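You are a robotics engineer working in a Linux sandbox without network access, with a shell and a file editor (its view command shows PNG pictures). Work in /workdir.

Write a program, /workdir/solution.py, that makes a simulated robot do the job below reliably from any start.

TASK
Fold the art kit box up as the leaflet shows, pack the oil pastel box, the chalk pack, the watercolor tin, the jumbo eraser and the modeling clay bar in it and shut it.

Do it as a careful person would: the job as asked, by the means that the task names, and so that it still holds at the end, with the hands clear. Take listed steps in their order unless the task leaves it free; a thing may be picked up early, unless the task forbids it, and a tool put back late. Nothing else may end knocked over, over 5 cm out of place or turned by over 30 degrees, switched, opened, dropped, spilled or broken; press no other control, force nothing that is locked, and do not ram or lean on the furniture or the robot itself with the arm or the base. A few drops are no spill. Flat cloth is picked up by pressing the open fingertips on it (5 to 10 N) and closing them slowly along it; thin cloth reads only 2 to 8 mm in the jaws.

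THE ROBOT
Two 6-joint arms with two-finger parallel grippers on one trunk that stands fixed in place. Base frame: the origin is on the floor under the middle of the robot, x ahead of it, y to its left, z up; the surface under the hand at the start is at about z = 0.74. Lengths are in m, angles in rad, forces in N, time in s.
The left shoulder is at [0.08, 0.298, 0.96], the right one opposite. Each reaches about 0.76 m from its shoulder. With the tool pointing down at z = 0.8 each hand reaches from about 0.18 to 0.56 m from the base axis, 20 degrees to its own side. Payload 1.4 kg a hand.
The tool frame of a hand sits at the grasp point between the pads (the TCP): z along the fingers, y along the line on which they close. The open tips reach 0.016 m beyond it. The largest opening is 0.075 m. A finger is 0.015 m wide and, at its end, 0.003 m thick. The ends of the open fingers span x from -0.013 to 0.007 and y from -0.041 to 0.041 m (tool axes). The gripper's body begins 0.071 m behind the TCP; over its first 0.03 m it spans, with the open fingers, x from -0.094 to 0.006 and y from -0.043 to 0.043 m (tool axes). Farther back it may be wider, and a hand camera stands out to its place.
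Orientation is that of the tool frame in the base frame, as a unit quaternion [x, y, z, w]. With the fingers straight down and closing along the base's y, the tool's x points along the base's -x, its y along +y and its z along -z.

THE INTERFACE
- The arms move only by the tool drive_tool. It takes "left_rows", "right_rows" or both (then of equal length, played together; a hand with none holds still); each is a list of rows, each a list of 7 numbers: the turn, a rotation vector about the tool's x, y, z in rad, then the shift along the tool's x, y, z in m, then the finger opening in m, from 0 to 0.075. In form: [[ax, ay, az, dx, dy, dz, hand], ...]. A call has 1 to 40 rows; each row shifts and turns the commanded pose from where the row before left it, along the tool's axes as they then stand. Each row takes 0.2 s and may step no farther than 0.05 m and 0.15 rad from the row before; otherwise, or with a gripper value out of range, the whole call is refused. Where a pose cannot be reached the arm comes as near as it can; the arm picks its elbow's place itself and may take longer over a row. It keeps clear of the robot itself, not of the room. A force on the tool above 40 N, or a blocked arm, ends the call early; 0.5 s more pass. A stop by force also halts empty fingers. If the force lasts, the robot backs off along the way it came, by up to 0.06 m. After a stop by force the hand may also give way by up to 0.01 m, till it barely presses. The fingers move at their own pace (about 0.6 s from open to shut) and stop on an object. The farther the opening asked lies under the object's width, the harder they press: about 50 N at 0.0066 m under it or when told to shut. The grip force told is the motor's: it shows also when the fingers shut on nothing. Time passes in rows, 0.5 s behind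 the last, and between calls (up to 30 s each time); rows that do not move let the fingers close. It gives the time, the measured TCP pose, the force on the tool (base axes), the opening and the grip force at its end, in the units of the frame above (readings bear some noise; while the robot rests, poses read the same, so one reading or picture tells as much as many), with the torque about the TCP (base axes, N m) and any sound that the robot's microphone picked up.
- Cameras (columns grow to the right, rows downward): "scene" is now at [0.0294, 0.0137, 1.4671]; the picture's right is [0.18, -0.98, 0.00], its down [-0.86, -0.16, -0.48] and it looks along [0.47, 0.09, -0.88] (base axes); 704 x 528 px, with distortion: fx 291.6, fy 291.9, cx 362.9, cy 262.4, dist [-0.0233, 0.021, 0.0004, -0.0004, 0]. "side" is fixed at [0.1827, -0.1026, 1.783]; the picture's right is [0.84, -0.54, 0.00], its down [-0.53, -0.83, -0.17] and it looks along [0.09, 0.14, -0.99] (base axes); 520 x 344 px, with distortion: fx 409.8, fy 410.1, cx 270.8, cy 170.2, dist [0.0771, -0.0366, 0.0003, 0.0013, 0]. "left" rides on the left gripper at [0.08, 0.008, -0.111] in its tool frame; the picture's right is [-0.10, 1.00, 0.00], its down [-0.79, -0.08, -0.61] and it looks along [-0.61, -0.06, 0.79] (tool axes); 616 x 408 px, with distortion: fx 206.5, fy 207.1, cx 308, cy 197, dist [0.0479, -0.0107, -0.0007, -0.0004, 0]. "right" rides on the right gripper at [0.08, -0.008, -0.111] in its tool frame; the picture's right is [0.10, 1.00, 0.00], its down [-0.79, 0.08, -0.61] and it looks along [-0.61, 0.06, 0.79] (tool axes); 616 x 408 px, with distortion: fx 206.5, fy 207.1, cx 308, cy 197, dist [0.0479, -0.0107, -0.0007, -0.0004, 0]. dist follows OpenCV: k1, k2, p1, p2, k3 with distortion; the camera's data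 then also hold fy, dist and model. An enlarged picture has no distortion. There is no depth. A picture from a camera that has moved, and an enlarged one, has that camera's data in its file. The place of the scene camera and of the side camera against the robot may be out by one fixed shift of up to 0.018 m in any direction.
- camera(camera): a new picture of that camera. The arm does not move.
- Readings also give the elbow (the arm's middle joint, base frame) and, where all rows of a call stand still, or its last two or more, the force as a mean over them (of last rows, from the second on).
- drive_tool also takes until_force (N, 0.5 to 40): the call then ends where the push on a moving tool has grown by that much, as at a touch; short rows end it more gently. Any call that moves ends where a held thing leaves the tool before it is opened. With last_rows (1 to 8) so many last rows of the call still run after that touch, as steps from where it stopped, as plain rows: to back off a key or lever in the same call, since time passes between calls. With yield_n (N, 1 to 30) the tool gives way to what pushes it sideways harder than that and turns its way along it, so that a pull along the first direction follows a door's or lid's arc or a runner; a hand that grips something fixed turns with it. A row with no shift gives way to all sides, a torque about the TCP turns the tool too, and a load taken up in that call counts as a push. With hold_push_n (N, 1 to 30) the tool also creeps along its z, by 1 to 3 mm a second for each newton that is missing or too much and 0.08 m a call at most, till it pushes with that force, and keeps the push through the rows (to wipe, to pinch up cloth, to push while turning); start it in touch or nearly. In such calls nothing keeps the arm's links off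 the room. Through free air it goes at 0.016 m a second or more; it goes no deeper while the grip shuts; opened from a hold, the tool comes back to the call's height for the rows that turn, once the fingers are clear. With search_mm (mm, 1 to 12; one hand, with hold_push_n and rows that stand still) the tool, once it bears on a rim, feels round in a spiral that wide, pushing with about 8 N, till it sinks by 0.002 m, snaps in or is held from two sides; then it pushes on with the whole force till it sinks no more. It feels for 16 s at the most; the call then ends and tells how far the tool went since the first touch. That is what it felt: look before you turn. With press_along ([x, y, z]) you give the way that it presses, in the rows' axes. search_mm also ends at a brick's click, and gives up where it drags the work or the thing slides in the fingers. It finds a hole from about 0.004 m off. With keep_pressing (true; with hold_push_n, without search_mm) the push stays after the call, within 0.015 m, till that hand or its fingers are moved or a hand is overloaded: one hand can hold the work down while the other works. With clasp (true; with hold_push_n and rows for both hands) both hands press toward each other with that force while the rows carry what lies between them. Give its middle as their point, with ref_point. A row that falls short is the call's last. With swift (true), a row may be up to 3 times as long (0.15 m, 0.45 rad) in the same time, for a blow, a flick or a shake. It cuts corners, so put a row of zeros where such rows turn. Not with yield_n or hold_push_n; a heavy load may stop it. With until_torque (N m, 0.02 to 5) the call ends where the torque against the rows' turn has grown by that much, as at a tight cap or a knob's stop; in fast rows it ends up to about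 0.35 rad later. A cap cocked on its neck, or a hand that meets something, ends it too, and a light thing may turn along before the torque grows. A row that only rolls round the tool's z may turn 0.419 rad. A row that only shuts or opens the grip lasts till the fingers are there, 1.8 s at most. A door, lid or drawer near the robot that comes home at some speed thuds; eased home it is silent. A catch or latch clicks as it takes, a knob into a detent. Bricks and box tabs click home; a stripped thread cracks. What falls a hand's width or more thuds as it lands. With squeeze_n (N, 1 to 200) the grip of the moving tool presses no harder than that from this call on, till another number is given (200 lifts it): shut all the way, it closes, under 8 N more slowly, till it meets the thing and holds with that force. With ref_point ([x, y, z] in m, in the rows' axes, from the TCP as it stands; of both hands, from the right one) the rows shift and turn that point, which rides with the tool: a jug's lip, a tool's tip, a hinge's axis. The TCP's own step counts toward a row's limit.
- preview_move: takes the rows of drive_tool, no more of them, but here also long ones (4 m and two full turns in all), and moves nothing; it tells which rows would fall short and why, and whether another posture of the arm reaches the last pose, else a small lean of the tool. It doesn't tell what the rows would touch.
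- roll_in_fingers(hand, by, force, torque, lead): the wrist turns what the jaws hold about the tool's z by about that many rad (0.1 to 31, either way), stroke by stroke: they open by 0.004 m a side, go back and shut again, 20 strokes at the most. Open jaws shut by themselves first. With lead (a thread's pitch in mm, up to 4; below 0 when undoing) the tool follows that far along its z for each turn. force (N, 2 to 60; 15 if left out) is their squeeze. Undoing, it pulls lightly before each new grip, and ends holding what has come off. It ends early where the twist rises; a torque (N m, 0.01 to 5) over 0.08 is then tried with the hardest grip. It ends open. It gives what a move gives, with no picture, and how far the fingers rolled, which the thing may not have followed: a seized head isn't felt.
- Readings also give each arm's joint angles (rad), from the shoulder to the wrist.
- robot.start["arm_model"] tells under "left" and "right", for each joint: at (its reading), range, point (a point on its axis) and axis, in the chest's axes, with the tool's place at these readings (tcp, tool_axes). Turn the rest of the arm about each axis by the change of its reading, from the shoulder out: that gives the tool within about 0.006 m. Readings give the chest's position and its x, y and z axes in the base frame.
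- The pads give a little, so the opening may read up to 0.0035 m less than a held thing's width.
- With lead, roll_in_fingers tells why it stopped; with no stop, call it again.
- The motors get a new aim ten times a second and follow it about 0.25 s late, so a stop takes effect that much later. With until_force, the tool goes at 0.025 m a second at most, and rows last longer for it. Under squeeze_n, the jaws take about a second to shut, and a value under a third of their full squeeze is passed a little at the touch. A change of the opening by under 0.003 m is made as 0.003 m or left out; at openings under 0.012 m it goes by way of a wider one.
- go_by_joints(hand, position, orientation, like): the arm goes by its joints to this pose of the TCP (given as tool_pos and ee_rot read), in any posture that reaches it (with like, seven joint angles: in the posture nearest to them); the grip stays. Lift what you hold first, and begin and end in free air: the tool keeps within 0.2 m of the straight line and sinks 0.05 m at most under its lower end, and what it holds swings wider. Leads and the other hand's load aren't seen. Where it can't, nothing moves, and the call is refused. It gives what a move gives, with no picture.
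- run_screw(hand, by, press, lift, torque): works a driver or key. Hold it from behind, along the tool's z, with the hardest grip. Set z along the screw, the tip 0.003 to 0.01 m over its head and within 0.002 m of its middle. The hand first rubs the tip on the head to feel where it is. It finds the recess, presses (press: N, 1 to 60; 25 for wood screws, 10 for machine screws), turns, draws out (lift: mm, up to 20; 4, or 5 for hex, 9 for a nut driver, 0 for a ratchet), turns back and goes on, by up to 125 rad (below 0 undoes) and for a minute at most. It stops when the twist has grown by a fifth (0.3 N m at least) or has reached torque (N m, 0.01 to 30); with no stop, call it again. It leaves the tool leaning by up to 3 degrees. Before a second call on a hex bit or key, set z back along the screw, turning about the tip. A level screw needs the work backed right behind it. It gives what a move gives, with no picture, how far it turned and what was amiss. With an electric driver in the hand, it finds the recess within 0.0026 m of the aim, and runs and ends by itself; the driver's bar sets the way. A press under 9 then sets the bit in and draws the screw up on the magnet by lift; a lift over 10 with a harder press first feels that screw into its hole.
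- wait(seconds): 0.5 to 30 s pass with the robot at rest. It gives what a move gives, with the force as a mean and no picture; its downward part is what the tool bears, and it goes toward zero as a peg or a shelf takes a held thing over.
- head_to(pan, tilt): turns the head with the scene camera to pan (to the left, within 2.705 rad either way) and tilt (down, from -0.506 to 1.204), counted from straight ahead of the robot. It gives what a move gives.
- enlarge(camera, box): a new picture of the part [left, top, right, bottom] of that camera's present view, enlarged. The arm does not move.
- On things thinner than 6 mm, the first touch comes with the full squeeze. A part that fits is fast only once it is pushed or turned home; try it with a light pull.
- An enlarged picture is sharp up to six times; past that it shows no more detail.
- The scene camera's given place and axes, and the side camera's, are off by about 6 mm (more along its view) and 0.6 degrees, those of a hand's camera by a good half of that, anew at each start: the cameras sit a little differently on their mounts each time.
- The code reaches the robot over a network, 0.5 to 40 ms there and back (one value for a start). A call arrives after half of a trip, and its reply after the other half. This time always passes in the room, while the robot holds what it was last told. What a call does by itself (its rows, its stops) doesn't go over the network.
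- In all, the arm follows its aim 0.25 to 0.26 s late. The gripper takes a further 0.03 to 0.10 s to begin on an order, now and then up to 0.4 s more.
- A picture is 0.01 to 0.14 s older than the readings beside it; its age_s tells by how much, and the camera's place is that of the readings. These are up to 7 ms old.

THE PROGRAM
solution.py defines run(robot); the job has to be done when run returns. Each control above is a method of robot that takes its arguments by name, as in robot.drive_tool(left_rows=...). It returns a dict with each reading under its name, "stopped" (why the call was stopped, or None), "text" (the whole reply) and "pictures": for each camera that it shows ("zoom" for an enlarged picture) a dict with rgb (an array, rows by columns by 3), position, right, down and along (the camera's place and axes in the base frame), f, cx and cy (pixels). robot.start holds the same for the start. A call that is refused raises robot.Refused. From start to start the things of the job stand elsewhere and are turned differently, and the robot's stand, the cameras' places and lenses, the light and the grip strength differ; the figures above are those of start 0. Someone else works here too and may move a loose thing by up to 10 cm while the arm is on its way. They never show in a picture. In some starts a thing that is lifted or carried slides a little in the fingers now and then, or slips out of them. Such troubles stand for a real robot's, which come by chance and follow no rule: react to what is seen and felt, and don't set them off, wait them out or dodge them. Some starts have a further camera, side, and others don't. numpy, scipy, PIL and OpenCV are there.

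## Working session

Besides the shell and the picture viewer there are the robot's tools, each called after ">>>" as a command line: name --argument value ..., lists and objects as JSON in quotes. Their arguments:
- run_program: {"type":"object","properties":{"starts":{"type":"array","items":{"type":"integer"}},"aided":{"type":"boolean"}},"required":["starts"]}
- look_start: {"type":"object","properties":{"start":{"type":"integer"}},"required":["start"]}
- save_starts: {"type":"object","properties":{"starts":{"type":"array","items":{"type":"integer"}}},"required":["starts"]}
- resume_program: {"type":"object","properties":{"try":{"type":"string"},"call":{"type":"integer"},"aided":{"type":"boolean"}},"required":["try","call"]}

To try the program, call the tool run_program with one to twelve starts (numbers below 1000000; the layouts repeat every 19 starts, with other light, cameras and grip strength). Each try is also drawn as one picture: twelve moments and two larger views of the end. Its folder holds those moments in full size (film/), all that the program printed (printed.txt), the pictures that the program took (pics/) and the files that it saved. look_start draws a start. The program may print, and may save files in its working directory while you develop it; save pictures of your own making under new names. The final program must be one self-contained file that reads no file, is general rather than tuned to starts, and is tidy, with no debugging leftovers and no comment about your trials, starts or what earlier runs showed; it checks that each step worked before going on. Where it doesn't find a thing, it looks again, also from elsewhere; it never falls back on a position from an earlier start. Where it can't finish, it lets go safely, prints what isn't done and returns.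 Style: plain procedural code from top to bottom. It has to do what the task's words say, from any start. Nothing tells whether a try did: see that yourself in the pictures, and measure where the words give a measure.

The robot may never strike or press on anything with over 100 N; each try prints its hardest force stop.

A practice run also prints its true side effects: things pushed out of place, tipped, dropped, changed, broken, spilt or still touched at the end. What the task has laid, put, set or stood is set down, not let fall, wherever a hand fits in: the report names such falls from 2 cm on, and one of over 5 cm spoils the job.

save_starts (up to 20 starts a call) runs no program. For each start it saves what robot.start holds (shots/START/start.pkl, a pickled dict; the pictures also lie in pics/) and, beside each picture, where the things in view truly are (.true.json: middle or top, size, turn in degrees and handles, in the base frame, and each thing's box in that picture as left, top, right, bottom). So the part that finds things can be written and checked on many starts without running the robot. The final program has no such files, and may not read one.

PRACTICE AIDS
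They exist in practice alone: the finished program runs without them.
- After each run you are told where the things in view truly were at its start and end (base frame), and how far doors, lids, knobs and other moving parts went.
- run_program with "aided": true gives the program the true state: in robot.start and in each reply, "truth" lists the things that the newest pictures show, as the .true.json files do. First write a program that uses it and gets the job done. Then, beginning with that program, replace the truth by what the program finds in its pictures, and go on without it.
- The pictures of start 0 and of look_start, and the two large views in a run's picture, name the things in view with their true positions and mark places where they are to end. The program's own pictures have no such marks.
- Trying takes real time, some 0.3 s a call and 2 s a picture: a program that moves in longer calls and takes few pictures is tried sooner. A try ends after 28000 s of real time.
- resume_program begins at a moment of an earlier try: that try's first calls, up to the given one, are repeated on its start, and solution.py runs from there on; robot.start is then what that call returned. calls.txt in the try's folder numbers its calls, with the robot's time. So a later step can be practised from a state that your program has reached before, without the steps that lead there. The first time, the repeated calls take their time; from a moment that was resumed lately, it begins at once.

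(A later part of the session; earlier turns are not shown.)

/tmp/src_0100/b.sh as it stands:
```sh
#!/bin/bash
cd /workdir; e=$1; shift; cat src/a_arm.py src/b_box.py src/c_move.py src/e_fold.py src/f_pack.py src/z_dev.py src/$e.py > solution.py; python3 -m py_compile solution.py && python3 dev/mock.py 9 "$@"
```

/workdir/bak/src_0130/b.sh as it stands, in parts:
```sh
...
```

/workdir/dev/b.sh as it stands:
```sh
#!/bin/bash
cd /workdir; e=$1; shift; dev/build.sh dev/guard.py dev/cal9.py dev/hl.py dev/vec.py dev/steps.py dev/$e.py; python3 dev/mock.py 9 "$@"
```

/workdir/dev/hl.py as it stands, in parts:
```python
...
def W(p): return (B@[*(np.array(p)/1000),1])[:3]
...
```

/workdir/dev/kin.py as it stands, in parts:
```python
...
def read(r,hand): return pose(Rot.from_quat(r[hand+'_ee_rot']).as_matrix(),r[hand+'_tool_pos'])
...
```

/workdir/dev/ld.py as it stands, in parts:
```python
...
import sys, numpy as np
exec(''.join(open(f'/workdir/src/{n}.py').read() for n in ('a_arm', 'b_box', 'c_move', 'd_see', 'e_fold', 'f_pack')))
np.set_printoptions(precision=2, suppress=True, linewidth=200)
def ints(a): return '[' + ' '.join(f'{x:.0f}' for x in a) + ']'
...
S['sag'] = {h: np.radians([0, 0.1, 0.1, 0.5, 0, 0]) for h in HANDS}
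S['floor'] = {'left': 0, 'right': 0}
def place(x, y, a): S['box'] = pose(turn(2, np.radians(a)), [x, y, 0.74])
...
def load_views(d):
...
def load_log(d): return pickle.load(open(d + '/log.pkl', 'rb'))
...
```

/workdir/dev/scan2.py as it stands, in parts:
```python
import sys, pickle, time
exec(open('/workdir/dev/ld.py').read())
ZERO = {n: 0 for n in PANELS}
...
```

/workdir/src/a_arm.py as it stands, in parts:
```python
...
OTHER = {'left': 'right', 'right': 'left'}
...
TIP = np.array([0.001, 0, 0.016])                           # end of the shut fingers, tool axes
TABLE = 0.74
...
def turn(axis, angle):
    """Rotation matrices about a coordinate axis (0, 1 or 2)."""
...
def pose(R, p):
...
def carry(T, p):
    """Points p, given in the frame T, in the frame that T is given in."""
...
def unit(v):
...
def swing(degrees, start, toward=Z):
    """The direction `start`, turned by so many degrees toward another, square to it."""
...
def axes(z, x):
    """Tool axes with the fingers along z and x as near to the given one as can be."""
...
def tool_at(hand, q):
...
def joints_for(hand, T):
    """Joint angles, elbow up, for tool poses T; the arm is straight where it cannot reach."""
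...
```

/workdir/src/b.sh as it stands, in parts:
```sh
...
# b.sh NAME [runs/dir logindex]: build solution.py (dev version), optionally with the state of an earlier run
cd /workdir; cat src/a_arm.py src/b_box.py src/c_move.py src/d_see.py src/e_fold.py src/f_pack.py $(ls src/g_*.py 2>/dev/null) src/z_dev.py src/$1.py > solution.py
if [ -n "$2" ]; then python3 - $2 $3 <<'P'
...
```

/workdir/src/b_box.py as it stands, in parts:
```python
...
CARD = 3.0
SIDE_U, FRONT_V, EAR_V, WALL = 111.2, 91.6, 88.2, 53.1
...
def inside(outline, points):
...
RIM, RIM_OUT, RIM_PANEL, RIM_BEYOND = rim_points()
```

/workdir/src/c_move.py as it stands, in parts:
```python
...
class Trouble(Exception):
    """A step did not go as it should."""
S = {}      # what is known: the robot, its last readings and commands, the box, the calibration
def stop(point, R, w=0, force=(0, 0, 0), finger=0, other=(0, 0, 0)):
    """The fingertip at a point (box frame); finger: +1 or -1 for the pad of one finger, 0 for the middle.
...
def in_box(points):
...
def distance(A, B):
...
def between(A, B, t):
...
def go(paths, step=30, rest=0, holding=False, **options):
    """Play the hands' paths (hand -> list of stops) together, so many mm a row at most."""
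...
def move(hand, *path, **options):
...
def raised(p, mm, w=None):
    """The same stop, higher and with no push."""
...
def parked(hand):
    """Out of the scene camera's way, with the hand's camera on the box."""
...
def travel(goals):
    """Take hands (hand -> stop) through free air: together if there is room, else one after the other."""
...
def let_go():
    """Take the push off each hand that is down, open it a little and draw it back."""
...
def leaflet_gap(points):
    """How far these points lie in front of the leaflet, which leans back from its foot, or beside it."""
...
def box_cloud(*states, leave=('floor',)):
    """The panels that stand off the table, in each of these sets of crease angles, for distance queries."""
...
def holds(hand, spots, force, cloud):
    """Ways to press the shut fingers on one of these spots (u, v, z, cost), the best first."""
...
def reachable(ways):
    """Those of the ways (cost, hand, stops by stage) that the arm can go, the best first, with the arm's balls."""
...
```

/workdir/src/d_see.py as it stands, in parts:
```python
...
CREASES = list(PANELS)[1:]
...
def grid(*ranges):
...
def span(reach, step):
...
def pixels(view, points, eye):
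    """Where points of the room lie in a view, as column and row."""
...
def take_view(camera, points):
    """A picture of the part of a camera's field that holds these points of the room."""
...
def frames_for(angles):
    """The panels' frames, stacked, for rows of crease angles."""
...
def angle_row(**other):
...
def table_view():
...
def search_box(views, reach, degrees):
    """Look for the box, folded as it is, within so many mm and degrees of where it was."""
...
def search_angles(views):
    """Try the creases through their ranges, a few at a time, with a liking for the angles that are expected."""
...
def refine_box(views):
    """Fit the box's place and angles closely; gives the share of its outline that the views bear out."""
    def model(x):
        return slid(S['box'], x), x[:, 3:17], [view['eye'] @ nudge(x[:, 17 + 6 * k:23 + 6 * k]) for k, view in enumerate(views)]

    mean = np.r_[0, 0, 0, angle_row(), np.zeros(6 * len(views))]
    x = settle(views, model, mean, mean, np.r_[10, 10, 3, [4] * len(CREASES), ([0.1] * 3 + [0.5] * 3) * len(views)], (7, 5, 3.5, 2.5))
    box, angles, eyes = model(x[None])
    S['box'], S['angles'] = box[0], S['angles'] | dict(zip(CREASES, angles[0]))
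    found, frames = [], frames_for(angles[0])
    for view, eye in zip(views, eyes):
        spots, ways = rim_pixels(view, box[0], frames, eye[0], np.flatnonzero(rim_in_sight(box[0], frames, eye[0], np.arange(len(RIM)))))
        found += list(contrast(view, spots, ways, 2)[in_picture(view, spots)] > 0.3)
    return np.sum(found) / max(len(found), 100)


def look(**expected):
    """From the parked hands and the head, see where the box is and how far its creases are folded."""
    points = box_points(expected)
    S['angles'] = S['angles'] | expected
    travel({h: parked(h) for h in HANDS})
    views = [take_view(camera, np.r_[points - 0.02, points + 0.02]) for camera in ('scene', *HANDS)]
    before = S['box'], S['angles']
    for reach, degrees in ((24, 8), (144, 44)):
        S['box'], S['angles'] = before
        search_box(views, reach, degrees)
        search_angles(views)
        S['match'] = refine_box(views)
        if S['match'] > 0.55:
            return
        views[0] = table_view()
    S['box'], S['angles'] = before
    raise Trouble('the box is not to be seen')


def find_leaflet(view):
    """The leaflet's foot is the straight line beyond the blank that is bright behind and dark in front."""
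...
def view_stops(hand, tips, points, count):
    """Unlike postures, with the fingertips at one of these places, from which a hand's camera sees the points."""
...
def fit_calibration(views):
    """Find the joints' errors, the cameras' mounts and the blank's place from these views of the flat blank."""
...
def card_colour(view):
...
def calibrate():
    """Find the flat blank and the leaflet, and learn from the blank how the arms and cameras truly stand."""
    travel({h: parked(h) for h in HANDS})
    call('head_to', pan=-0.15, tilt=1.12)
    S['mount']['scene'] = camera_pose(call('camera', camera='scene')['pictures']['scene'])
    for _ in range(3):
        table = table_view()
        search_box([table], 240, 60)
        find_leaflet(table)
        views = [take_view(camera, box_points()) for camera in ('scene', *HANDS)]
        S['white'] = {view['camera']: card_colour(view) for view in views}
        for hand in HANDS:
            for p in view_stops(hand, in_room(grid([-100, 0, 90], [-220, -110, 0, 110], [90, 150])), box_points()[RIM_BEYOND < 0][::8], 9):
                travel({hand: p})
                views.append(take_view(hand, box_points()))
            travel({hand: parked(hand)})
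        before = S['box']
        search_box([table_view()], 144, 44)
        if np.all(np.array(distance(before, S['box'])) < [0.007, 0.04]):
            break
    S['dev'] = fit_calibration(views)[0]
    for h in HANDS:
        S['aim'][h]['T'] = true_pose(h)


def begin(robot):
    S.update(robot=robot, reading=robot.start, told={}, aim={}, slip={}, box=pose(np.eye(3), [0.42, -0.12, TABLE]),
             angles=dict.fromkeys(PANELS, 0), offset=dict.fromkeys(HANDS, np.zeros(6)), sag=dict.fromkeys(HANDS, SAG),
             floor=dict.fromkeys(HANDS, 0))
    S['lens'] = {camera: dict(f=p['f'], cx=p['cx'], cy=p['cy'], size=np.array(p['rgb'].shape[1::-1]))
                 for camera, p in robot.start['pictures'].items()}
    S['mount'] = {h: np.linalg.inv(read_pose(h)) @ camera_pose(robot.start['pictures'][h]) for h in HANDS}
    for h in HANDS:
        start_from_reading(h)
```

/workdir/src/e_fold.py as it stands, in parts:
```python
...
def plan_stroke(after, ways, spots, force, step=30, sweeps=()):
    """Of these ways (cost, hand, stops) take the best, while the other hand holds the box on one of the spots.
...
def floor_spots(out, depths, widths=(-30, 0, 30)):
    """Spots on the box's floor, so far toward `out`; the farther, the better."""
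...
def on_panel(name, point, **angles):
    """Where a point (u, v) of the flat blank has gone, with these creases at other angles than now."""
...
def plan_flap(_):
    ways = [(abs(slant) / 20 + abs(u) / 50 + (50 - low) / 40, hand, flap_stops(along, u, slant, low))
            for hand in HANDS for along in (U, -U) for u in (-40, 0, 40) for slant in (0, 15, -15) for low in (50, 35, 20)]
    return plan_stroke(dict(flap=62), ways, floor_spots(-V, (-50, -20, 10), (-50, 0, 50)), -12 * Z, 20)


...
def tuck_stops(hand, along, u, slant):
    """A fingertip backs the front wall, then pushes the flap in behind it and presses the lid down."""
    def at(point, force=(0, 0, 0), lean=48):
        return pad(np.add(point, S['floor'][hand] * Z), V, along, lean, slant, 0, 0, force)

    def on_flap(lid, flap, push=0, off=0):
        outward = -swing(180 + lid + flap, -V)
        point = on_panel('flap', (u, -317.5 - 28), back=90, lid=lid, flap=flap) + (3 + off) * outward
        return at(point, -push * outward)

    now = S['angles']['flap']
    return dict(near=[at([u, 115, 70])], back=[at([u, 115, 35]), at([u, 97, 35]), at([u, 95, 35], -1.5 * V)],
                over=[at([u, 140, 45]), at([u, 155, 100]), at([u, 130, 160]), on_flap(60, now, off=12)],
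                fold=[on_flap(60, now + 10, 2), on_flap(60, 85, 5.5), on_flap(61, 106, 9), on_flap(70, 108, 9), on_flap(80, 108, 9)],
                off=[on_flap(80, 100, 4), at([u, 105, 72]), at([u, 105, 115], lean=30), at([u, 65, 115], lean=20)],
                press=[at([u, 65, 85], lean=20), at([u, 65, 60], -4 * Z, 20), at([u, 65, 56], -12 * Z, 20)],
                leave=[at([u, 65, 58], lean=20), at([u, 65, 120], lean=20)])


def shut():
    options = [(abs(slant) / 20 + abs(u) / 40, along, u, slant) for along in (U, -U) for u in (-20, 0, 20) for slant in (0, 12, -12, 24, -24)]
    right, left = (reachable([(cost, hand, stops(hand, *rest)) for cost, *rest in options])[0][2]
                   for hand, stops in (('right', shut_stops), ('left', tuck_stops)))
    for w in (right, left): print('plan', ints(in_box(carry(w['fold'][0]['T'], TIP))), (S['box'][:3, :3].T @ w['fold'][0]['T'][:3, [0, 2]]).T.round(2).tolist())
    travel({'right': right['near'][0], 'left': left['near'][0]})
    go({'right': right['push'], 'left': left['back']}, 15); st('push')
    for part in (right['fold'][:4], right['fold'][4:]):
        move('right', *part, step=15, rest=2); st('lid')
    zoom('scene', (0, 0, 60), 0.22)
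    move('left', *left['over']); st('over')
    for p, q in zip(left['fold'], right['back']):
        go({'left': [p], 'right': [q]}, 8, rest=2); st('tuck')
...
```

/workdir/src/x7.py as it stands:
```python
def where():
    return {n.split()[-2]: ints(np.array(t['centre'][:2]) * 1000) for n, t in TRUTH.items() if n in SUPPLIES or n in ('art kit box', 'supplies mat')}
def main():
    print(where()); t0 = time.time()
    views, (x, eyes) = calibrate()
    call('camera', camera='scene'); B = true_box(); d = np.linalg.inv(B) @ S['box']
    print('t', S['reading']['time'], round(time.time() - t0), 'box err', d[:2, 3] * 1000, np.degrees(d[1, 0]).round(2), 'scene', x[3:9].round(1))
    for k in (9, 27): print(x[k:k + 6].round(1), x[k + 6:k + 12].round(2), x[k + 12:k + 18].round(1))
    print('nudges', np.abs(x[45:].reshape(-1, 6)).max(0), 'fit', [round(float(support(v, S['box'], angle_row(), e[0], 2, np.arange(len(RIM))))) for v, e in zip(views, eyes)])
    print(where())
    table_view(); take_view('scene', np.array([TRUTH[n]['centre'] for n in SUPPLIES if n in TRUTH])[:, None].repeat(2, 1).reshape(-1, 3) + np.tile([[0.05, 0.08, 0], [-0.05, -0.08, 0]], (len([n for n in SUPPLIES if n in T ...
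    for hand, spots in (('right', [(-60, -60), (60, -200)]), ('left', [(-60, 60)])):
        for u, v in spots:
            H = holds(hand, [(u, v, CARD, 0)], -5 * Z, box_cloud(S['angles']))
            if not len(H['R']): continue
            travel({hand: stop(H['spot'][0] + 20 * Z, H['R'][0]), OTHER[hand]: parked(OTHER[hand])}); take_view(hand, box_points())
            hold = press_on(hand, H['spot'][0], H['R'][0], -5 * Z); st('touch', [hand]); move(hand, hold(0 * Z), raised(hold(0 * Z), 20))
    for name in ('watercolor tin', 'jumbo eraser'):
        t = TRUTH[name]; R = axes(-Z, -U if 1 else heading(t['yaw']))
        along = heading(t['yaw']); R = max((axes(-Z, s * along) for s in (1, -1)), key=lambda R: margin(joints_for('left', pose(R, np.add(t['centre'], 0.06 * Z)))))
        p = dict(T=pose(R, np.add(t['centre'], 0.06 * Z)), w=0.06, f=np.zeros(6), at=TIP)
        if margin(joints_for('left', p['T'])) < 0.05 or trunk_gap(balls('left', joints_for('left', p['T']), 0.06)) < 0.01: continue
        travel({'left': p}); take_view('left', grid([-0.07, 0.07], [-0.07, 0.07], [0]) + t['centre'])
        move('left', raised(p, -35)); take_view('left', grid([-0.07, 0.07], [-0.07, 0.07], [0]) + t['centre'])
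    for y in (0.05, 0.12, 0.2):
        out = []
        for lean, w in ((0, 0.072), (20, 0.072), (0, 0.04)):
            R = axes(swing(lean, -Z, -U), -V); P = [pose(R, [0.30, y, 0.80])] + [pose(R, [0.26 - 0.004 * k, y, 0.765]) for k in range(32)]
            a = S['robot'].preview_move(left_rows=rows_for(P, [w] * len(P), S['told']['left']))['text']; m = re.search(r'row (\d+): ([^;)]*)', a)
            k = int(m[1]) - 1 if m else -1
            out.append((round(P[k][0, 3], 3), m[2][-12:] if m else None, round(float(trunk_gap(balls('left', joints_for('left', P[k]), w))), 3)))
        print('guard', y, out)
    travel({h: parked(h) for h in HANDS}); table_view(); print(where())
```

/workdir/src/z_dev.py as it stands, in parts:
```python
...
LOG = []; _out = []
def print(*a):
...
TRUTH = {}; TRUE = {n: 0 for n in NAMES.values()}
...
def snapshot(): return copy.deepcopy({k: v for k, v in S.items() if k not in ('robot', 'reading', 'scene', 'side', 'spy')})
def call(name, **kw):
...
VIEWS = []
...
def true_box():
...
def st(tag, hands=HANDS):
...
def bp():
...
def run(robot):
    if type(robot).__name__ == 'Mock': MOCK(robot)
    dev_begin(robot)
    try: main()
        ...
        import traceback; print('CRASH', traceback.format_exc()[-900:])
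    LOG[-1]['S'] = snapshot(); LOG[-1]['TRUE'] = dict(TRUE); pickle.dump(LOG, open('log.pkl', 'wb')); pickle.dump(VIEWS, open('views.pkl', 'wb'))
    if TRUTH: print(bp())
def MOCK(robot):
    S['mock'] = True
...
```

```bash
cd /workdir; python3 - <<'E'
def sub(f,a,b,n=1):
    s=open(f).read(); assert s.count(a)>=1,(f,a); open(f,'w').write(s.replace(a,b) if n==0 else s.replace(a,b,n))
e='src/e_fold.py'
sub(e,"(50 - low) / 40, hand, flap_stops","(low - 20) / 20, hand, flap_stops")
sub(e,"""    return plan_stroke(dict(flap=62), ways, floor_spots(-V, (-50, -20, 10), (-50, 0, 50)), -12 * Z, 20)""",
"""    tops = [(*SUPPLIES[name]['slot'], CARD + SUPPLIES[name]['size'][2], 0) for name in S['packed'] if SUPPLIES[name]['squeeze'] > 10]
    return plan_stroke(dict(back=12, lid=24, flap=62), ways, tops or floor_spots(-V, (-50, -20, 10), (-50, 0, 50)), -(9 if tops else 12) * Z, 20)""")
sub(e,"on_flap(61, 106, 9), on_flap(70, 108, 9), on_flap(80, 108, 9)]","on_flap(61, 104, 7), on_flap(70, 106, 7), on_flap(80, 106, 7)]")
sub(e,"at([u, 65, 56], -12 * Z, 20)]","at([u, 65, 56], -7 * Z, 20)]")
s=open(e).read(); s=s[:s.index('def shut():')]+'''def plan_shut(_):
    options = [(abs(slant) / 20 + abs(u) / 40, along, u, slant) for along in (U, -U) for u in (-20, 0, 20) for slant in (0, 12, -12, 24, -24)]
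    right, left = (reachable([(cost, hand, stops(hand, *rest)) for cost, *rest in options])[0]
                   for hand, stops in (('right', shut_stops), ('left', tuck_stops)))
    return dict(cost=right[0] + left[0], right=right[2], left=left[2], after=dict(back=89, lid=92, flap=87))


def shut(right, left, **_):
    for w in (right, left): print('plan', ints(in_box(carry(w['fold'][0]['T'], TIP))), (S['box'][:3, :3].T @ w['fold'][0]['T'][:3, [0, 2]]).T.round(2).tolist())
    travel({'right': right['near'][0], 'left': left['near'][0]})
    go({'right': right['push'], 'left': left['back']}, 15); st('push')
    move('right', *right['fold'], step=15, rest=2); st('lid')
    move('left', *left['over']); st('over')
    for p, q in zip(left['fold'], right['back']):
        go({'left': [p], 'right': [q]}, 8, rest=2); st('tuck')
    go({'left': left['off'], 'right': right['down']}, 12); st('off')
    move('left', *left['press'], step=5, rest=15); st('press')
    go({'left': left['leave'], 'right': right['leave']}, 15); st('leave')
'''
open(e,'w').write(s)
sub('src/d_see.py',"floor=dict.fromkeys(HANDS, 0))","floor=dict.fromkeys(HANDS, 0), supplies={}, packed=set())")
E
cat > src/f_pack.py <<'E'


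# ---------------------------------------------------------------- sliding things over the table

def drag(spots, shift, push):
    """Press the shut fingers on one of these spots and draw what lies under them along by `shift` (box frame)."""
    ways, cloud = [], box_cloud(S['angles'])
    for hand in HANDS:
        options = holds(hand, spots, -push * Z, cloud)
        for k in range(0, len(options['cost']), len(options['cost']) // 120 + 1):
            spot, R = options['spot'][k] + S['floor'][hand] * Z, options['R'][k]
            pull = push * (0.4 * unit(shift) - Z)
            ways.append((options['cost'][k], hand, dict(
                near=[stop(spot + 14 * Z, R)], land=[stop(spot + z * Z, R) for z in (9, 6.5, 4, 1.5, -1)],
                pull=[stop(spot, R, force=-push * Z), stop(spot, R, force=pull), stop(spot + shift, R, force=pull)],
                leave=[stop(spot + shift, R, force=-push * Z), stop(spot + shift, R), stop(spot + shift + 15 * Z, R)])))
    _, hand, way, _ = reachable(ways)[0]
    print('plan drag', hand, ints(in_box(carry(way['near'][0]['T'], TIP))), ints(shift), (S['box'][:3, :3].T @ way['near'][0]['T'][:3, [0, 2]]).T.round(2).tolist())
    travel({hand: way['near'][0], OTHER[hand]: parked(OTHER[hand])})
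    move(hand, *way['land'], *way['pull'], *way['leave'], step=8); st('dragged', [hand])


def carry_box(goal):
    """Take the box by a side wall and slide it to this place."""
    shifts = [between(S['box'], goal, t) @ np.linalg.inv(S['box']) for t in np.linspace(0, 1.08, 6)]

    def stops(hand, side, along, v, slant):
        point = on_panel(side, ((SIDE_U + 29) * (1 if side == 'far' else -1), v)) + S['floor'][hand] * Z
        grip = stop(point, axes(swing(slant, -Z, -along), swing(slant, along, -Z)))
        way = [dict(grip, T=shift @ grip['T']) for shift in shifts]
        return dict(near=[raised(grip, 45, 40)], take=[raised(grip, 0, 40)] + [grip] * 4, slide=way,
                    leave=[raised(way[-1], 0, 30)] * 3 + [raised(way[-1], 45, 30)])

    _, hand, way, _ = reachable([(abs(slant - 10) / 20 + abs(v) / 40, hand, stops(hand, side, along, v, slant))
                                 for side in ('far', 'near') if S['angles'][side] > 70 for hand in HANDS
                                 for along in (V, -V) for v in (-20, 0, 20) for slant in (-10, 0, 10, 20, 30)])[0]
    print('plan carry', hand, ints(in_box(carry(way['near'][0]['T'], TIP))))
    travel({hand: way['near'][0], OTHER[hand]: parked(OTHER[hand])})
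    move(hand, *way['take'], *way['slide'], *way['leave'], step=15); st('left')


def has_wall():
    return max(S['angles']['far'], S['angles']['near']) > 70


def move_box(goal):
    if has_wall():
        carry_box(goal)
    else:
        drag([(u, v, CARD, np.hypot(u, v + 70) / 80) for u in (-40, 0) for v in (-70, -30, 10)], in_box(goal[:3, 3]), 8)
    S['box'] = goal


def place_costs(places, best):
    """How unfit these places (x, y, degrees) are for the box: off the best one, or too near the other things."""
    boxes = pose(turn(2, np.radians(places[:, 2])), places * [1, 1, 0] + TABLE * Z)
    rim = carry(frames_for(angle_row())[RIM_PANEL], RIM)[::3]
    points = carry(boxes[:, None], rim / 1000)
    costs = np.linalg.norm((places - best) / [0.025, 0.04, 10], axis=1) + 200 * np.maximum(0.015 - leaflet_gap(points).min(1), 0)
    if S['supplies']:
        mat = np.concatenate([carry(T, grid(span(0.07, 0.02), span(0.02, 0.02), [0])) for T in S['supplies'].values()])
        gaps = cKDTree(mat[:, :2]).query(points[:, rim[:, 2] < 40, :2], distance_upper_bound=0.05)[0].min(1)
        costs += 200 * np.maximum((0.03 if S['angles']['top'] < 25 else 0.015) - gaps, 0)
    return boxes, costs


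def best_plan(planner, names, best):
    """The plan for folding one of these creases, and the place where the box should lie for it."""
    here = S['box']
    now = np.array([*here[:2, 3], np.degrees(np.arctan2(here[1, 0], here[0, 0]))])
    places = np.r_[[now], grid(np.arange(max(0.33, S['first x'] - 0.09), 0.47, 0.0125), np.arange(-0.26, -0.06, 0.02),
                               np.arange(-36, 13, 4.) if has_wall() else now[2:])]
    boxes, costs = place_costs(places, best)
    costs[1:] += 1.5 if has_wall() else 5
    found, tried = (np.inf,), []
    for k in np.argsort(costs):
        if costs[k] + 1.5 > found[0] or len(tried) == 10:
            break
        if k == 0 or all(np.abs((places[k] - other) / [0.02, 0.03, 7]).max() > 1 for other in tried):
            tried.append(places[k])
            S['box'] = boxes[k]
            for name in names:
                with suppress(Trouble):
                    plan = planner(name)
                    found = min(found, (costs[k] + plan['cost'], plan, boxes[k] if k else None), key=lambda f: f[0])
                    if plan['cost'] < 2.5:
                        break
    S['box'] = here
    if len(found) == 1:
        raise Trouble('no posture found')
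    return found[1:]


# ---------------------------------------------------------------- packing

MAT = 5.0
# Length, width and height; range of hue and of saturation; the squeeze that it takes; its place and way in the box.
SUPPLIES = {
    'chalk pack': dict(size=(85, 44, 21), hue=(105, 175), saturation=(0.25, 1), squeeze=12, slot=(38, -15), way=U),
    'watercolor tin': dict(size=(100, 40, 17), hue=(205, 240), saturation=(0.36, 1), squeeze=12, slot=(36, 38), way=U),
    'modeling clay bar': dict(size=(75, 28, 20), hue=(16, 60), saturation=(0.45, 1), squeeze=6, slot=(22, -62), way=U),
    'oil pastel box': dict(size=(90, 50, 18), hue=(250, 320), saturation=(0.3, 1), squeeze=12, slot=(-58, -28), way=V),
    'jumbo eraser': dict(size=(62, 26, 18), hue=(318, 374), saturation=(0.13, 0.72), squeeze=6, slot=(-56, 45), way=U)}


def spot_supply(view, name, around, reach):
    """The pose (x along its length) of the patch of this thing's colour and size near a point of the room, or None."""
    thing, step = SUPPLIES[name], reach / 160
    length, width, height = np.array(thing['size']) / 1000
    middle = np.array([*around[:2], TABLE + MAT / 1000 + height / 2])
    spots = pixels(view, middle + grid(span(reach, step), span(reach, step), [0]).reshape(321, 321, 3), view['eye'])
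    rgb = cv2.remap(view['rgb'], (spots - 0.5).astype(np.float32), None, cv2.INTER_LINEAR)
    hue, saturation, value = cv2.split(cv2.cvtColor((rgb / S['white'][view['camera']]).astype(np.float32), cv2.COLOR_RGB2HSV))
    mask = (((hue - thing['hue'][0]) % 360 < np.ptp(thing['hue'])) & (saturation > thing['saturation'][0])
            & (saturation <= thing['saturation'][1]) & (value * saturation > 18)).astype(np.uint8)
    for operation, size in ((cv2.MORPH_OPEN, 0.002), (cv2.MORPH_CLOSE, 0.01), (cv2.MORPH_OPEN, 0.005)):
        mask = cv2.morphologyEx(mask, operation, cv2.getStructuringElement(cv2.MORPH_ELLIPSE, (int(size / step) | 1,) * 2))
    found = []
    for outline in cv2.findContours(mask, cv2.RETR_EXTERNAL, cv2.CHAIN_APPROX_SIMPLE)[0]:
        corners = (cv2.boxPoints(cv2.minAreaRect(outline))[:, ::-1] - 160) * step
        short, long = sorted(np.diff(corners[:3], axis=0), key=np.linalg.norm)
        T = pose(turn(2, np.arctan2(long[1], long[0])), middle + [*corners.mean(0), 0])
        sight = carry(np.linalg.inv(T), view['eye'][:3, 3])
        seen = np.array([np.linalg.norm(long), np.linalg.norm(short)]) + step
        sides = height * np.abs(sight[:2] / sight[2])
        misfit = (np.maximum(np.abs(seen - [length, width] - sides / 2) - sides / 2, 0) / [length, width]).sum()
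        misfit += 0.5 * max(0.8 - cv2.contourArea(outline) * step ** 2 / seen.prod(), 0)
        if misfit < 0.5:
            found.append((misfit + distance(T, pose(np.eye(3), middle))[0] / 2, T))
    return min(found, key=lambda f: f[0])[1] if found else None


def find_supplies(names, elsewhere):
    """Look for these things with the head's camera and, if need be, with the left hand's from several sides."""
    def search(view, around, reach):
        for name in set(names) - set(found):
            T = spot_supply(view, name, S['supplies'][name][:3, 3] if name in S['supplies'] else around, reach)
            found.update({} if T is None else {name: T})

    found, around = {}, np.array([0.42, 0.2, TABLE])
    search(take_view('scene', around + grid([-0.27, 0.3], [-0.45, 0.3], [0])), around, 0.32)
    if len(found) >= 2:
        around = np.median([T[:3, 3] for T in found.values()], 0)
    for x in (0.22, 0.4, 0.6) * elsewhere:
        if len(found) < len(names):
            area = grid([x - 0.06, x, x + 0.06], around[1] + span(0.1, 0.05), [TABLE])
            tips = grid([0.25, 0.33, 0.41, 0.49], [around[1], around[1] + 0.08], [TABLE + 0.15])
            travel({'left': view_stops('left', tips, area, 1)[0]})
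            search(take_view('left', np.r_[area - 0.06 * (U + V), area + 0.06 * (U + V)]), area.mean(0), 0.2)
    S['supplies'].update(found)
    return found


def lies_in_box(name):
    length, width, _ = SUPPLIES[name]['size']
    corners = in_box(carry(S['supplies'][name], grid([-length, length], [-width, width], [0]) / 2000))
    return np.all(np.abs(corners[:, :2]) < [SIDE_U + 2, FRONT_V + 2])


def packing_stops(hand, name, middle, length, slot, slant, lean):
    """Take a thing (its middle's place under it, the way of its length) across its width and set it on its slot."""
    width = SUPPLIES[name]['size'][1]

    def at(foot, along, w, up=0, leaning=0, press=0):
        down = swing(leaning, swing(slant, -Z, -along), np.cross(Z, along))
        low = 4 + abs(np.sin(np.radians(leaning))) * width / 2
        return stop(foot + (low + up + S['floor'][hand]) * Z, axes(down, swing(slant, along, -Z)), w, -press * Z)

    place, wide = np.array([*SUPPLIES[name]['slot'], CARD]), min(width + 22, 75)
    over = [at(middle, length, 0, 66), at(place, slot, 0, 66)]
    q = np.linspace(*[joints_for(hand, p['T']) for p in over], 12)[1:-1]
    across = [dict(over[0], T=pose(turn(2, np.arctan2(*T[1::-1, 1]) - np.arctan2(*over[0]['T'][1::-1, 1]))
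                                   @ over[0]['T'][:3, :3], [*T[:2, 3], over[0]['T'][2, 3]])) for T in tool_at(hand, q)]
    return dict(near=[at(middle, length, 75, 45, lean)], down=[at(middle, length, wide, 30, lean), at(middle, length, wide, 0, lean)],
                grip=[at(middle, length, 0, 0, lean)], lift=[at(middle, length, 0, 15, lean), over[0]],
                across=across + over[1:], lower=[at(place, slot, 0, 8)], land=[at(place, slot, 0, -2), at(place, slot, 0, -2, press=2)],
                leave=[at(place, slot, width + 5, -1)] * 4 + [at(place, slot, width + 5, 25), at(place, slot, width + 5, 66)])


def packing_way(name):
    T = np.linalg.inv(S['box']) @ S['supplies'][name]
    middle = T[:3, 3] * [1000, 1000, 0] + MAT * Z
    return reachable([(slant / 30 + abs(lean) / 4 + 2 * (hand == 'right'), hand,
                       packing_stops(hand, name, middle, a * T[:3, 0], b * SUPPLIES[name]['way'], slant, lean))
                      for hand in HANDS for a in (1, -1) for b in (1, -1) for slant in (0, 10, 20, 28)
                      for lean in (0, -7, 7)])[0][1:3]


def pack(name):
    """Go over a thing, look at it closely, take it and set it in the box."""
    hand, way = packing_way(name)
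    for _ in range(3):
        if distance(S['aim'][hand]['T'], way['near'][0]['T'])[0] > 0.01:
            travel({hand: way['near'][0], OTHER[hand]: parked(OTHER[hand])})
        before = S['supplies'][name]
        T = spot_supply(take_view(hand, carry(before, grid([-0.08, 0.07], [-0.1, 0.1], [0]))), name, before[:3, 3], 0.13)
        if T is None:
            raise Trouble(f'the {name} is not where it was')
        S['supplies'][name] = T
        print('seen', name, ints(1000 * (T - before)[:2, 3]), item_error(name))
        hand, way = packing_way(name)
        if np.all(np.array(distance(S['aim'][hand]['T'], way['near'][0]['T'])) < [0.02, 0.25]):
            break
    print('plan', name, hand, (S['box'][:3, :3].T @ way['land'][0]['T'][:3, [0, 2]]).T.round(2).tolist())
    move(hand, *way['near'], *way['down'], step=10); st('down', [hand])
    move(hand, *way['grip'], rest=7, squeeze_n=SUPPLIES[name]['squeeze']); st('grip', [hand])
    if abs(1000 * S['reading'][hand + '_gripper_width'] - SUPPLIES[name]['size'][1]) > 10:
        raise Trouble(f'no hold on the {name}')
    move(hand, *way['lift'], *way['across'], *way['lower'], holding=True, step=20); st('over', [hand])
    move(hand, *way['land'], holding=True, step=3); st('land', [hand])
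    if S['reading'][hand + '_gripper_width'] < 0.012:
        raise Trouble(f'the {name} has slipped out')
    move(hand, *way['leave'], step=12, squeeze_n=200)
    S['supplies'][name] = S['box'] @ pose(axes(Z, SUPPLIES[name]['way']), np.array([*SUPPLIES[name]['slot'], CARD]) / 1000)
    S['packed'].add(name)


def draw_in(name):
    """Draw a thing that lies too far off, or too near the stand, toward the middle of the left hand's reach."""
    T = S['supplies'][name]
    way = T[:3, 1] * np.sign(T[0, 1] * (0.4 - T[0, 3])) @ S['box'][:3, :3]
    top = in_box(T[:3, 3]) * [1, 1, 0] + (MAT + SUPPLIES[name]['size'][2]) * Z
    drag([(*(top + d * SUPPLIES[name]['size'][1] * way), d) for d in (0, 0.25)], 55 * way, 5)
E
cat > src/g_main.py <<'E'


# ---------------------------------------------------------------- the job

FOLDING_PLACE, PACKING_PLACE = (0.405, -0.1, -8), (0.4, -0.09, -28)      # where the arms reach best: x, y, degrees


def fold(least, planner, place, action=make_stroke):
    """Work on these creases till each is seen to keep its least angle."""
    for _ in range(6 + 3 * len(least)):
        names = [name for name in least if S['angles'][name] < least[name]]
        if not names:
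            return
        expected = {}
        try:
            plan, goal = best_plan(planner, names, place)
            print('==', S['reading']['time'], names[0], 'move' if goal is not None else plan['after'])
            if goal is None:
                action(**plan)
                expected = plan['after']
            else:
                move_box(goal)
        except Trouble as trouble:
            print('trouble:', trouble)
            let_go()
        look(**expected)
    if any(S['angles'][name] < least[name] for name in least):
        raise Trouble('could not fold: ' + ', '.join(least))


def pack_supplies():
    """Pack what is not yet in the box, the things within reach first, till all are seen inside."""
    for _ in range(10):
        for name in find_supplies(set(SUPPLIES) - S['packed'], True) | find_supplies(S['packed'], False):
            S['packed'] = S['packed'] | {name} if lies_in_box(name) else S['packed'] - {name}
        loose = [name for name in SUPPLIES if name not in S['packed']]
        print('==', S['reading']['time'], 'loose', loose)
        if not loose:
            return
        try:
            out_of_reach = []
            for name in filter(S['supplies'].__contains__, loose):
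                try:
                    packing_way(name)
                except Trouble:
                    out_of_reach.append(name)
                else:
                    pack(name)
            for name in out_of_reach[:1]:
                draw_in(name)
        except Trouble as trouble:
            print('trouble:', trouble)
            let_go()
        look()
    raise Trouble('could not pack: ' + ', '.join(loose))


def job():
    if 'first x' not in S:
        calibrate()
        S['first x'] = S['box'][0, 3]
        find_supplies(SUPPLIES, False)
    for k, stage in enumerate((
        lambda: fold({'far': 76, 'near': 76}, plan_side, FOLDING_PLACE),
        lambda: fold({'far front': 55, 'near back': 55, 'near front': 55, 'far back': 55}, plan_ear, FOLDING_PLACE),
        lambda: fold({'inner': 80}, plan_front, FOLDING_PLACE),
        lambda: fold({'back': 12}, plan_back, FOLDING_PLACE),
        lambda: fold({'back': 34}, plan_back, PACKING_PLACE),
        lambda: fold({'far wing': 84, 'near wing': 84}, plan_wing, PACKING_PLACE),
        lambda: fold({'flap': 50}, plan_flap, PACKING_PLACE),
        pack_supplies,
        lambda: fold({'lid': 80}, plan_shut, PACKING_PLACE, shut))):
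        if k >= S.get('stage', 0):
            S['stage'] = k
            stage()
E
python3 - <<'E'
f='/workdir/src/z_dev.py'; s=open(f).read()
s=s[:s.index('def MOCK')].replace("    if type(robot).__name__ == 'Mock': MOCK(robot)\n","")+'''def where():
    return {n.split()[-2]: ints(np.array(t['centre'][:2]) * 1000) for n, t in TRUTH.items() if n in SUPPLIES or n in ('art kit box', 'supplies mat')}
def item_error(name):
    if name not in TRUTH: return ''
    t = TRUTH[name]; T = S['supplies'][name]; g = S['box'][:2, 3] - true_box()[:2, 3]
    return f"err {ints(1000 * (T[:2, 3] - t['centre'][:2] - g))} {(np.degrees(np.arctan2(T[1, 0], T[0, 0])) - t['yaw'] + 90) % 180 - 90:.0f}"
_look = look
def look(**expected):
    t0 = time.time(); old = dict(S['angles']); oldbox = S['box']; n = len(VIEWS)
    try: _look(**expected)
    except Trouble:
        if not TRUTH: raise
        print('LOOK FAILED')
    LOOKS.append(dict(views=(n, len(VIEWS)), old=old, expected=expected, oldbox=oldbox, box=S['box'], angles=dict(S['angles']), true=dict(TRUE), truebox=true_box() if TRUTH else None, gauge=S.get('gauge')))
    B = S['box']; s = f"look {len(LOOKS) - 1} @{len(LOG) - 1} m{S['match']:.2f} {B[0,3]:.3f} {B[1,3]:.3f} {np.degrees(np.arctan2(B[1,0], B[0,0])):.0f} "
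    s += ' '.join(f"{n.replace(' ', '_')}={a:.0f}" + (f"({TRUE[n]:.0f})" if TRUTH else '') for n, a in S['angles'].items() if n != 'floor' and (abs(a - old[n]) > 5 or n in expected or TRUTH and abs(a - TRUE[n]) > 5))
    if TRUTH:
        d = np.linalg.inv(S['gauge'] @ true_box()) @ B; s += f" | err {ints(d[:2, 3] * 1000)} {np.degrees(d[1, 0]):.1f}"
        if CRUTCH:
            bad = {n: a for n, a in TRUE.items() if abs(a - S['angles'][n]) > CRUTCH}; S['angles'].update(bad)
            if bad or np.abs(d[:2, 3]).max() > 0.008: s += ' CRUTCH'; S['box'] = S['gauge'] @ true_box()
    print(s); save()
LOOKS = []; CRUTCH = 0
_calibrate = calibrate
def calibrate():
    _calibrate(); x = S['dev']; print('calibrated t', S['reading']['time'], 'scene', x[3:9].round(1), 'leaflet', S['leaflet'][:2, 3], round(S['leaflet width'], 2), round(np.degrees(S['leaflet'][1, 0])))
    if TRUTH:
        S['gauge'] = S['box'] @ np.linalg.inv(true_box()); print(where(), 'gauge', ints(1000 * (S['box'] - true_box())[:2, 3]))
_find = find_supplies
def find_supplies(names, elsewhere):
    found = _find(names, elsewhere); print('found', len(LOG) - 1, {n.split()[-2]: ints(1000 * T[:2, 3]) + item_error(n) for n, T in found.items()}, 'missing', set(names) - set(found)); return found
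def save():
    LOG[-1]['S'] = snapshot(); LOG[-1]['TRUE'] = dict(TRUE)
    for n, x in (('log', LOG), ('views', VIEWS), ('looks', LOOKS)): pickle.dump(x, open(n + '.pkl', 'wb'))
'''
s=s.replace("""    LOG[-1]['S'] = snapshot(); LOG[-1]['TRUE'] = dict(TRUE); pickle.dump(LOG, open('log.pkl', 'wb')); pickle.dump(VIEWS, open('views.pkl', 'wb'))
    if TRUTH: print(bp())""","""    save(); print('end t', S['reading']['time'])
    if TRUTH: print(bp(), where())""").replace("print(s); save()","print(s)")
open(f,'w').write(s)
open('/workdir/src/x8.py','w').write('''CRUTCH = 12
def main():
    job()
    call('wait', seconds=30); look()
''')
s=open('/workdir/dev/ld.py').read().replace("'f_pack')))","'f_pack', 'g_main')))").replace("S['floor'] =","S['packed'] = set(); S['supplies'] = {}; S['leaflet'] = pose(np.eye(3), [0.9, 0, 0.74]); S['leaflet width'] = 0.4\nS['floor'] =")
open('/workdir/dev/ld.py','w').write(s)
E
src/b.sh x8
cat > /tmp/t1.py <<'E'
exec(open('/workdir/dev/ld.py').read())
import viz, json
L=load_log('/workdir/runs/082_start23'); S.update(L[-1]['S']); W=load_views('/workdir/runs/082_start23')
print([(k,v['camera']) for k,v in enumerate(W)][22:])
for k in (0,24,len(W)-1):
    t=time.time(); find_leaflet(W[k]); print(S['leaflet'][:2,3],S['leaflet width'],np.degrees(S['leaflet'][1,0]),time.time()-t)
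S['white']={v['camera']:card_colour(v) for v in W[1:4]}; print(S['white'])
for k in (24,25,29,30,31,32):
  for n in SUPPLIES:
    t=time.time(); T=spot_supply(W[k],n,np.array([0.42,0.2,0.74]) if k<26 else np.array([0.37,0.165,0.74]),0.32 if k<26 else 0.13); print(k,n,None if T is None else (T[:2,3].round(3)*1000,np.degrees(np.arctan2(T[1,0],T[0,0])).round()%180),round(time.time()-t,2))
views=[W[24],W[2],W[3]]
t=time.time(); search_box(views,24,8); print(time.time()-t); search_angles(views); print(time.time()-t); print(refine_box(views),time.time()-t); print({k:round(v) for k,v in S['angles'].items()})
E
python3 /tmp/t1.py
```

```text
[(22, 'right'), (23, 'right'), (24, 'scene'), (25, 'scene'), (26, 'right'), (27, 'right'), (28, 'left'), (29, 'left'), (30, 'left'), (31, 'left'), (32, 'left'), (33, 'scene')]
[ 0.56 -0.2 ] 0.4500000000000004 -1.204305250593179e-16 0.04653167724609375
[ 0.59 -0.19] 0.4600000000000004 -1.204305250593179e-16 0.04621243476867676
[ 0.59 -0.19] 0.4600000000000004 -1.204305250593179e-16 0.04764819145202637
{'scene': array([1.1 , 1.01, 0.9 ]), 'left': array([1.04, 1.02, 0.94]), 'right': array([1.07, 1.01, 0.92])}
24 chalk pack (array([266., 145.]), np.float64(92.0)) 0.01
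24 watercolor tin (array([335., 165.]), np.float64(98.0)) 0.01
24 modeling clay bar (array([455., 178.]), np.float64(99.0)) 0.01
24 oil pastel box (array([195., 151.]), np.float64(97.0)) 0.01
24 jumbo eraser (array([399., 160.]), np.float64(92.0)) 0.01
25 chalk pack (array([264., 145.]), np.float64(94.0)) 0.01
25 watercolor tin (array([335., 165.]), np.float64(98.0)) 0.01
25 modeling clay bar (array([455., 178.]), np.float64(98.0)) 0.01
25 oil pastel box (array([200., 150.]), np.float64(90.0)) 0.01
25 jumbo eraser (array([400., 160.]), np.float64(93.0)) 0.01
29 chalk pack (array([264., 143.]), np.float64(90.0)) 0.01
29 watercolor tin (array([334., 165.]), np.float64(98.0)) 0.01
29 modeling clay bar None 0.01
29 oil pastel box None 0.01
29 jumbo eraser (array([401., 162.]), np.float64(95.0)) 0.01
30 chalk pack (array([261., 141.]), np.float64(90.0)) 0.01
30 watercolor tin (array([334., 164.]), np.float64(98.0)) 0.01
30 modeling clay bar None 0.01
30 oil pastel box None 0.01
30 jumbo eraser (array([398., 167.]), np.float64(94.0)) 0.01
31 chalk pack None 0.01
31 watercolor tin (array([334., 166.]), np.float64(98.0)) 0.01
31 modeling clay bar (array([456., 180.]), np.float64(99.0)) 0.01
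31 oil pastel box None 0.01
31 jumbo eraser (array([399., 162.]), np.float64(94.0)) 0.01
32 chalk pack None 0.01
32 watercolor tin (array([340., 174.]), np.float64(97.0)) 0.01
32 modeling clay bar (array([456., 179.]), np.float64(100.0)) 0.01
32 oil pastel box None 0.01
32 jumbo eraser (array([398., 162.]), np.float64(94.0)) 0.01
0.18113970756530762
0.6174123287200928
0.6564551422319475 0.7410743236541748
{'floor': 0, 'front': -3, 'top': -1, 'inner': 0, 'back': 1, 'lid': -1, 'flap': 2, 'far': -1, 'far wing': 8, 'far front': -3, 'far back': 2, 'near': 0, 'near wing': 2, 'near front': -1, 'near back': 1}
```

```bash
cd /workdir; python3 - <<'E'
def sub(f,a,b,n=1):
    s=open(f).read(); assert s.count(a)>=1,(f,a); open(f,'w').write(s.replace(a,b) if n==0 else s.replace(a,b,n))
d='src/d_see.py'
sub(d,"np.r_[10, 10, 3, [4] * len(CREASES), (","np.r_[10, 10, 3, np.where(np.abs(angle_row()) < 0.5, 0.05, 4), (")
sub(d,"""        before = S['box']
        search_box([table_view()], 144, 44)""","""        before, table = S['box'], table_view()
        search_box([table], 144, 44)""")
sub(d,"""    S['dev'] = fit_calibration(views)[0]
""","""    S['dev'] = fit_calibration(views)[0]
    find_leaflet(dict(table, eye=S['mount']['scene']))
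""")
E
src/b.sh x8
```

```text
(no output)
```

>>> run_program --starts '[9,24]' --aided true

```text
start 9: the program ran to its end; ended at 534 s after 397 calls; force stops 0; side effects: none; picture: runs/083_start9/film.png
truly, at the start (base frame, m): art kit box middle [0.394, -0.123, 0.741], turned 172.0 degrees; oil pastel box middle [0.494, 0.243, 0.754], turned -76.0 degrees; art kit box inside top [0.394, -0.125, 0.743], turned 172.0 degrees; chalk pack middle [0.416, 0.239, 0.755], turned -80.0 degrees; watercolor tin middle [0.347, 0.213, 0.753], turned -76.0 degrees; jumbo eraser middle [0.281, 0.212, 0.754], turned -80.0 degrees; modeling clay bar middle [0.227, 0.188, 0.755], turned -76.0 degrees; art kit box right side middle [0.257, -0.105, 0.741], turned to 0.0 degrees (shut 90.0, open 0.0); art kit box right front ear middle [0.273, 0.012, 0.741], turned to -0.0 degrees (shut 90.0, open 0.0); art kit box front wall middle [0.41, -0.006, 0.741], turned to -0.0 degrees (shut 90.0, open 0.0); art kit box wall top middle [0.414, 0.024, 0.741], turned to -0.0 degrees (shut 90.0, open 0.0); supplies mat middle [0.366, 0.223, 0.742], turned -78.0 degrees; art kit box right back ear middle [0.242, -0.221, 0.741], turned to 0.0 degrees (shut 90.0, open 0.0); art kit box inner wall middle [0.418, 0.053, 0.741], turned to -0.0 degrees (shut 90.0, open 0.0); art kit box back wall middle [0.378, -0.24, 0.741], turned to -0.0 degrees (shut 90.0, open 0.0); art kit box left front ear middle [0.546, -0.025, 0.741], turned to -0.0 degrees (shut 90.0, open 0.0)
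truly, at the end (base frame, m): art kit box middle [0.394, -0.123, 0.741], turned 173.0 degrees; oil pastel box middle [0.494, 0.243, 0.754], turned -76.0 degrees; art kit box inside top [0.394, -0.125, 0.743], turned 173.0 degrees; chalk pack middle [0.416, 0.239, 0.755], turned -80.0 degrees; watercolor tin middle [0.347, 0.213, 0.753], turned -76.0 degrees; jumbo eraser middle [0.281, 0.212, 0.754], turned -80.0 degrees; modeling clay bar middle [0.227, 0.188, 0.755], turned -76.0 degrees; art kit box lid flap middle [0.352, -0.46, 0.742], turned to 0.0 degrees (shut 90.0, open 0.0); supplies mat middle [0.366, 0.223, 0.742], turned -78.0 degrees; art kit box lid middle [0.366, -0.352, 0.742], turned to -0.1 degrees (shut 90.0, open 0.0); art kit box right lid wing middle [0.238, -0.34, 0.742], turned to 0.0 degrees (shut 90.0, open 0.0); art kit box left lid wing middle [0.492, -0.372, 0.742], turned to 0.2 degrees (shut 90.0, open 0.0); art kit box inner wall middle [0.413, 0.029, 0.802], turned to 1.4 degrees (shut 90.0, open 0.0); art kit box wall top middle [0.411, 0.009, 0.781], turned to 1.4 degrees (shut 90.0, open 0.0); art kit box back wall middle [0.38, -0.24, 0.742], turned to 0.1 degrees (shut 90.0, open 0.0); art kit box right back ear middle [0.295, -0.202, 0.774], turned to 84.2 degrees (shut 90.0, open 0.0)
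truly, parts that move: art kit box right side turns from 90 (shut) to 0 (open) degrees: 0 at the start, 0 to 159.6 on the way, 77.4 at the end; art kit box right front ear turns from 90 (shut) to 0 (open) degrees: -0 at the start, -72.5 to 156.3 on the way, 80.4 at the end; art kit box front wall turns from 90 (shut) to 0 (open) degrees: -0 at the start, -0 to 81 on the way, 43.5 at the end; art kit box wall top turns from 90 (shut) to 0 (open) degrees: -0 at the start, -0.4 to 13 on the way, 1.4 at the end; art kit box right back ear turns from 90 (shut) to 0 (open) degrees: 0 at the start, -72.5 to 161.5 on the way, 84.2 at the end; art kit box inner wall turns from 90 (shut) to 0 (open) degrees: -0 at the start, -0.2 to 11.9 on the way, 1.4 at the end; art kit box back wall turns from 90 (shut) to 0 (open) degrees: -0 at the start, -0 to 0.1 on the way, 0.1 at the end; art kit box left front ear turns from 90 (shut) to 0 (open) degrees: -0 at the start, -40.1 to 157.4 on the way, 81.7 at the end

start 24: the program ran to its end; ended at 584 s after 412 calls; force stops 0; side effects: none; picture: runs/083_start24/film.png
truly, at the start (base frame, m): art kit box middle [0.388, -0.118, 0.741], turned -166.0 degrees; oil pastel box middle [0.542, 0.198, 0.754], turned -78.0 degrees; art kit box inside top [0.388, -0.12, 0.743], turned -166.0 degrees; chalk pack middle [0.463, 0.196, 0.755], turned -82.0 degrees; watercolor tin middle [0.393, 0.172, 0.753], turned -78.0 degrees; jumbo eraser middle [0.328, 0.172, 0.754], turned -82.0 degrees; modeling clay bar middle [0.273, 0.15, 0.755], turned -78.0 degrees; art kit box front wall middle [0.359, -0.004, 0.741], turned to -0.0 degrees (shut 90.0, open 0.0); supplies mat middle [0.413, 0.181, 0.742],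 turned -80.0 degrees; art kit box wall top middle [0.351, 0.025, 0.741], turned to -0.0 degrees (shut 90.0, open 0.0); art kit box right side middle [0.254, -0.152, 0.741], turned to 0.0 degrees (shut 90.0, open 0.0); art kit box right front ear middle [0.225, -0.038, 0.741], turned to -0.0 degrees (shut 90.0, open 0.0); art kit box inner wall middle [0.344, 0.054, 0.741], turned to -0.0 degrees (shut 90.0, open 0.0); art kit box back wall middle [0.417, -0.233, 0.741], turned to -0.0 degrees (shut 90.0, open 0.0); art kit box left side middle [0.522, -0.084, 0.741], turned to 0.0 degrees (shut 90.0, open 0.0); art kit box right back ear middle [0.283, -0.266, 0.741], turned to 0.0 degrees (shut 90.0, open 0.0)
truly, at the end (base frame, m): art kit box middle [0.412, -0.147, 0.741], turned 173.0 degrees; oil pastel box middle [0.542, 0.198, 0.754], turned -78.0 degrees; art kit box inside top [0.412, -0.148, 0.743], turned 173.0 degrees; chalk pack middle [0.463, 0.196, 0.755], turned -82.0 degrees; watercolor tin middle [0.393, 0.172, 0.753], turned -78.0 degrees; jumbo eraser middle [0.328, 0.172, 0.754], turned -82.0 degrees; modeling clay bar middle [0.273, 0.15, 0.755], turned -78.0 degrees; art kit box lid flap middle [0.37, -0.484, 0.742], turned to 0.0 degrees (shut 90.0, open 0.0); art kit box lid middle [0.384, -0.376, 0.742], turned to -0.1 degrees (shut 90.0, open 0.0); supplies mat middle [0.413, 0.181, 0.742], turned -80.0 degrees; art kit box right lid wing middle [0.256, -0.364, 0.742], turned to 0.0 degrees (shut 90.0, open 0.0); art kit box left lid wing middle [0.51, -0.396, 0.742], turned to 0.0 degrees (shut 90.0, open 0.0); art kit box back wall middle [0.398, -0.264, 0.742], turned to 0.0 degrees (shut 90.0, open 0.0); art kit box right back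 ear middle [0.314, -0.225, 0.773], turned to 87.0 degrees (shut 90.0, open 0.0); art kit box inner wall middle [0.432, 0.005, 0.801], turned to 1.4 degrees (shut 90.0, open 0.0); art kit box left back ear middle [0.488, -0.249, 0.773], turned to 82.5 degrees (shut 90.0, open 0.0)
truly, parts that move: art kit box front wall turns from 90 (shut) to 0 (open) degrees: -0 at the start, -0 to 81.6 on the way, 43.1 at the end; art kit box wall top turns from 90 (shut) to 0 (open) degrees: -0 at the start, -1.3 to 12.2 on the way, 1.4 at the end; art kit box right side turns from 90 (shut) to 0 (open) degrees: 0 at the start, 0 to 155 on the way, 79.7 at the end; art kit box right front ear turns from 90 (shut) to 0 (open) degrees: -0 at the start, -55.5 to 158.5 on the way, 82.8 at the end; art kit box inner wall turns from 90 (shut) to 0 (open) degrees: -0 at the start, -0.9 to 11 on the way, 1.4 at the end; art kit box back wall turns from 90 (shut) to 0 (open) degrees: -0 at the start, -0 to 0.1 on the way, 0 at the end; art kit box left side turns from 90 (shut) to 0 (open) degrees: 0 at the start, 0 to 150.6 on the way, 79.4 at the end; art kit box right back ear turns from 90 (shut) to 0 (open) degrees: 0 at the start, -55.4 to 163.3 on the way, 87 at the end
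```

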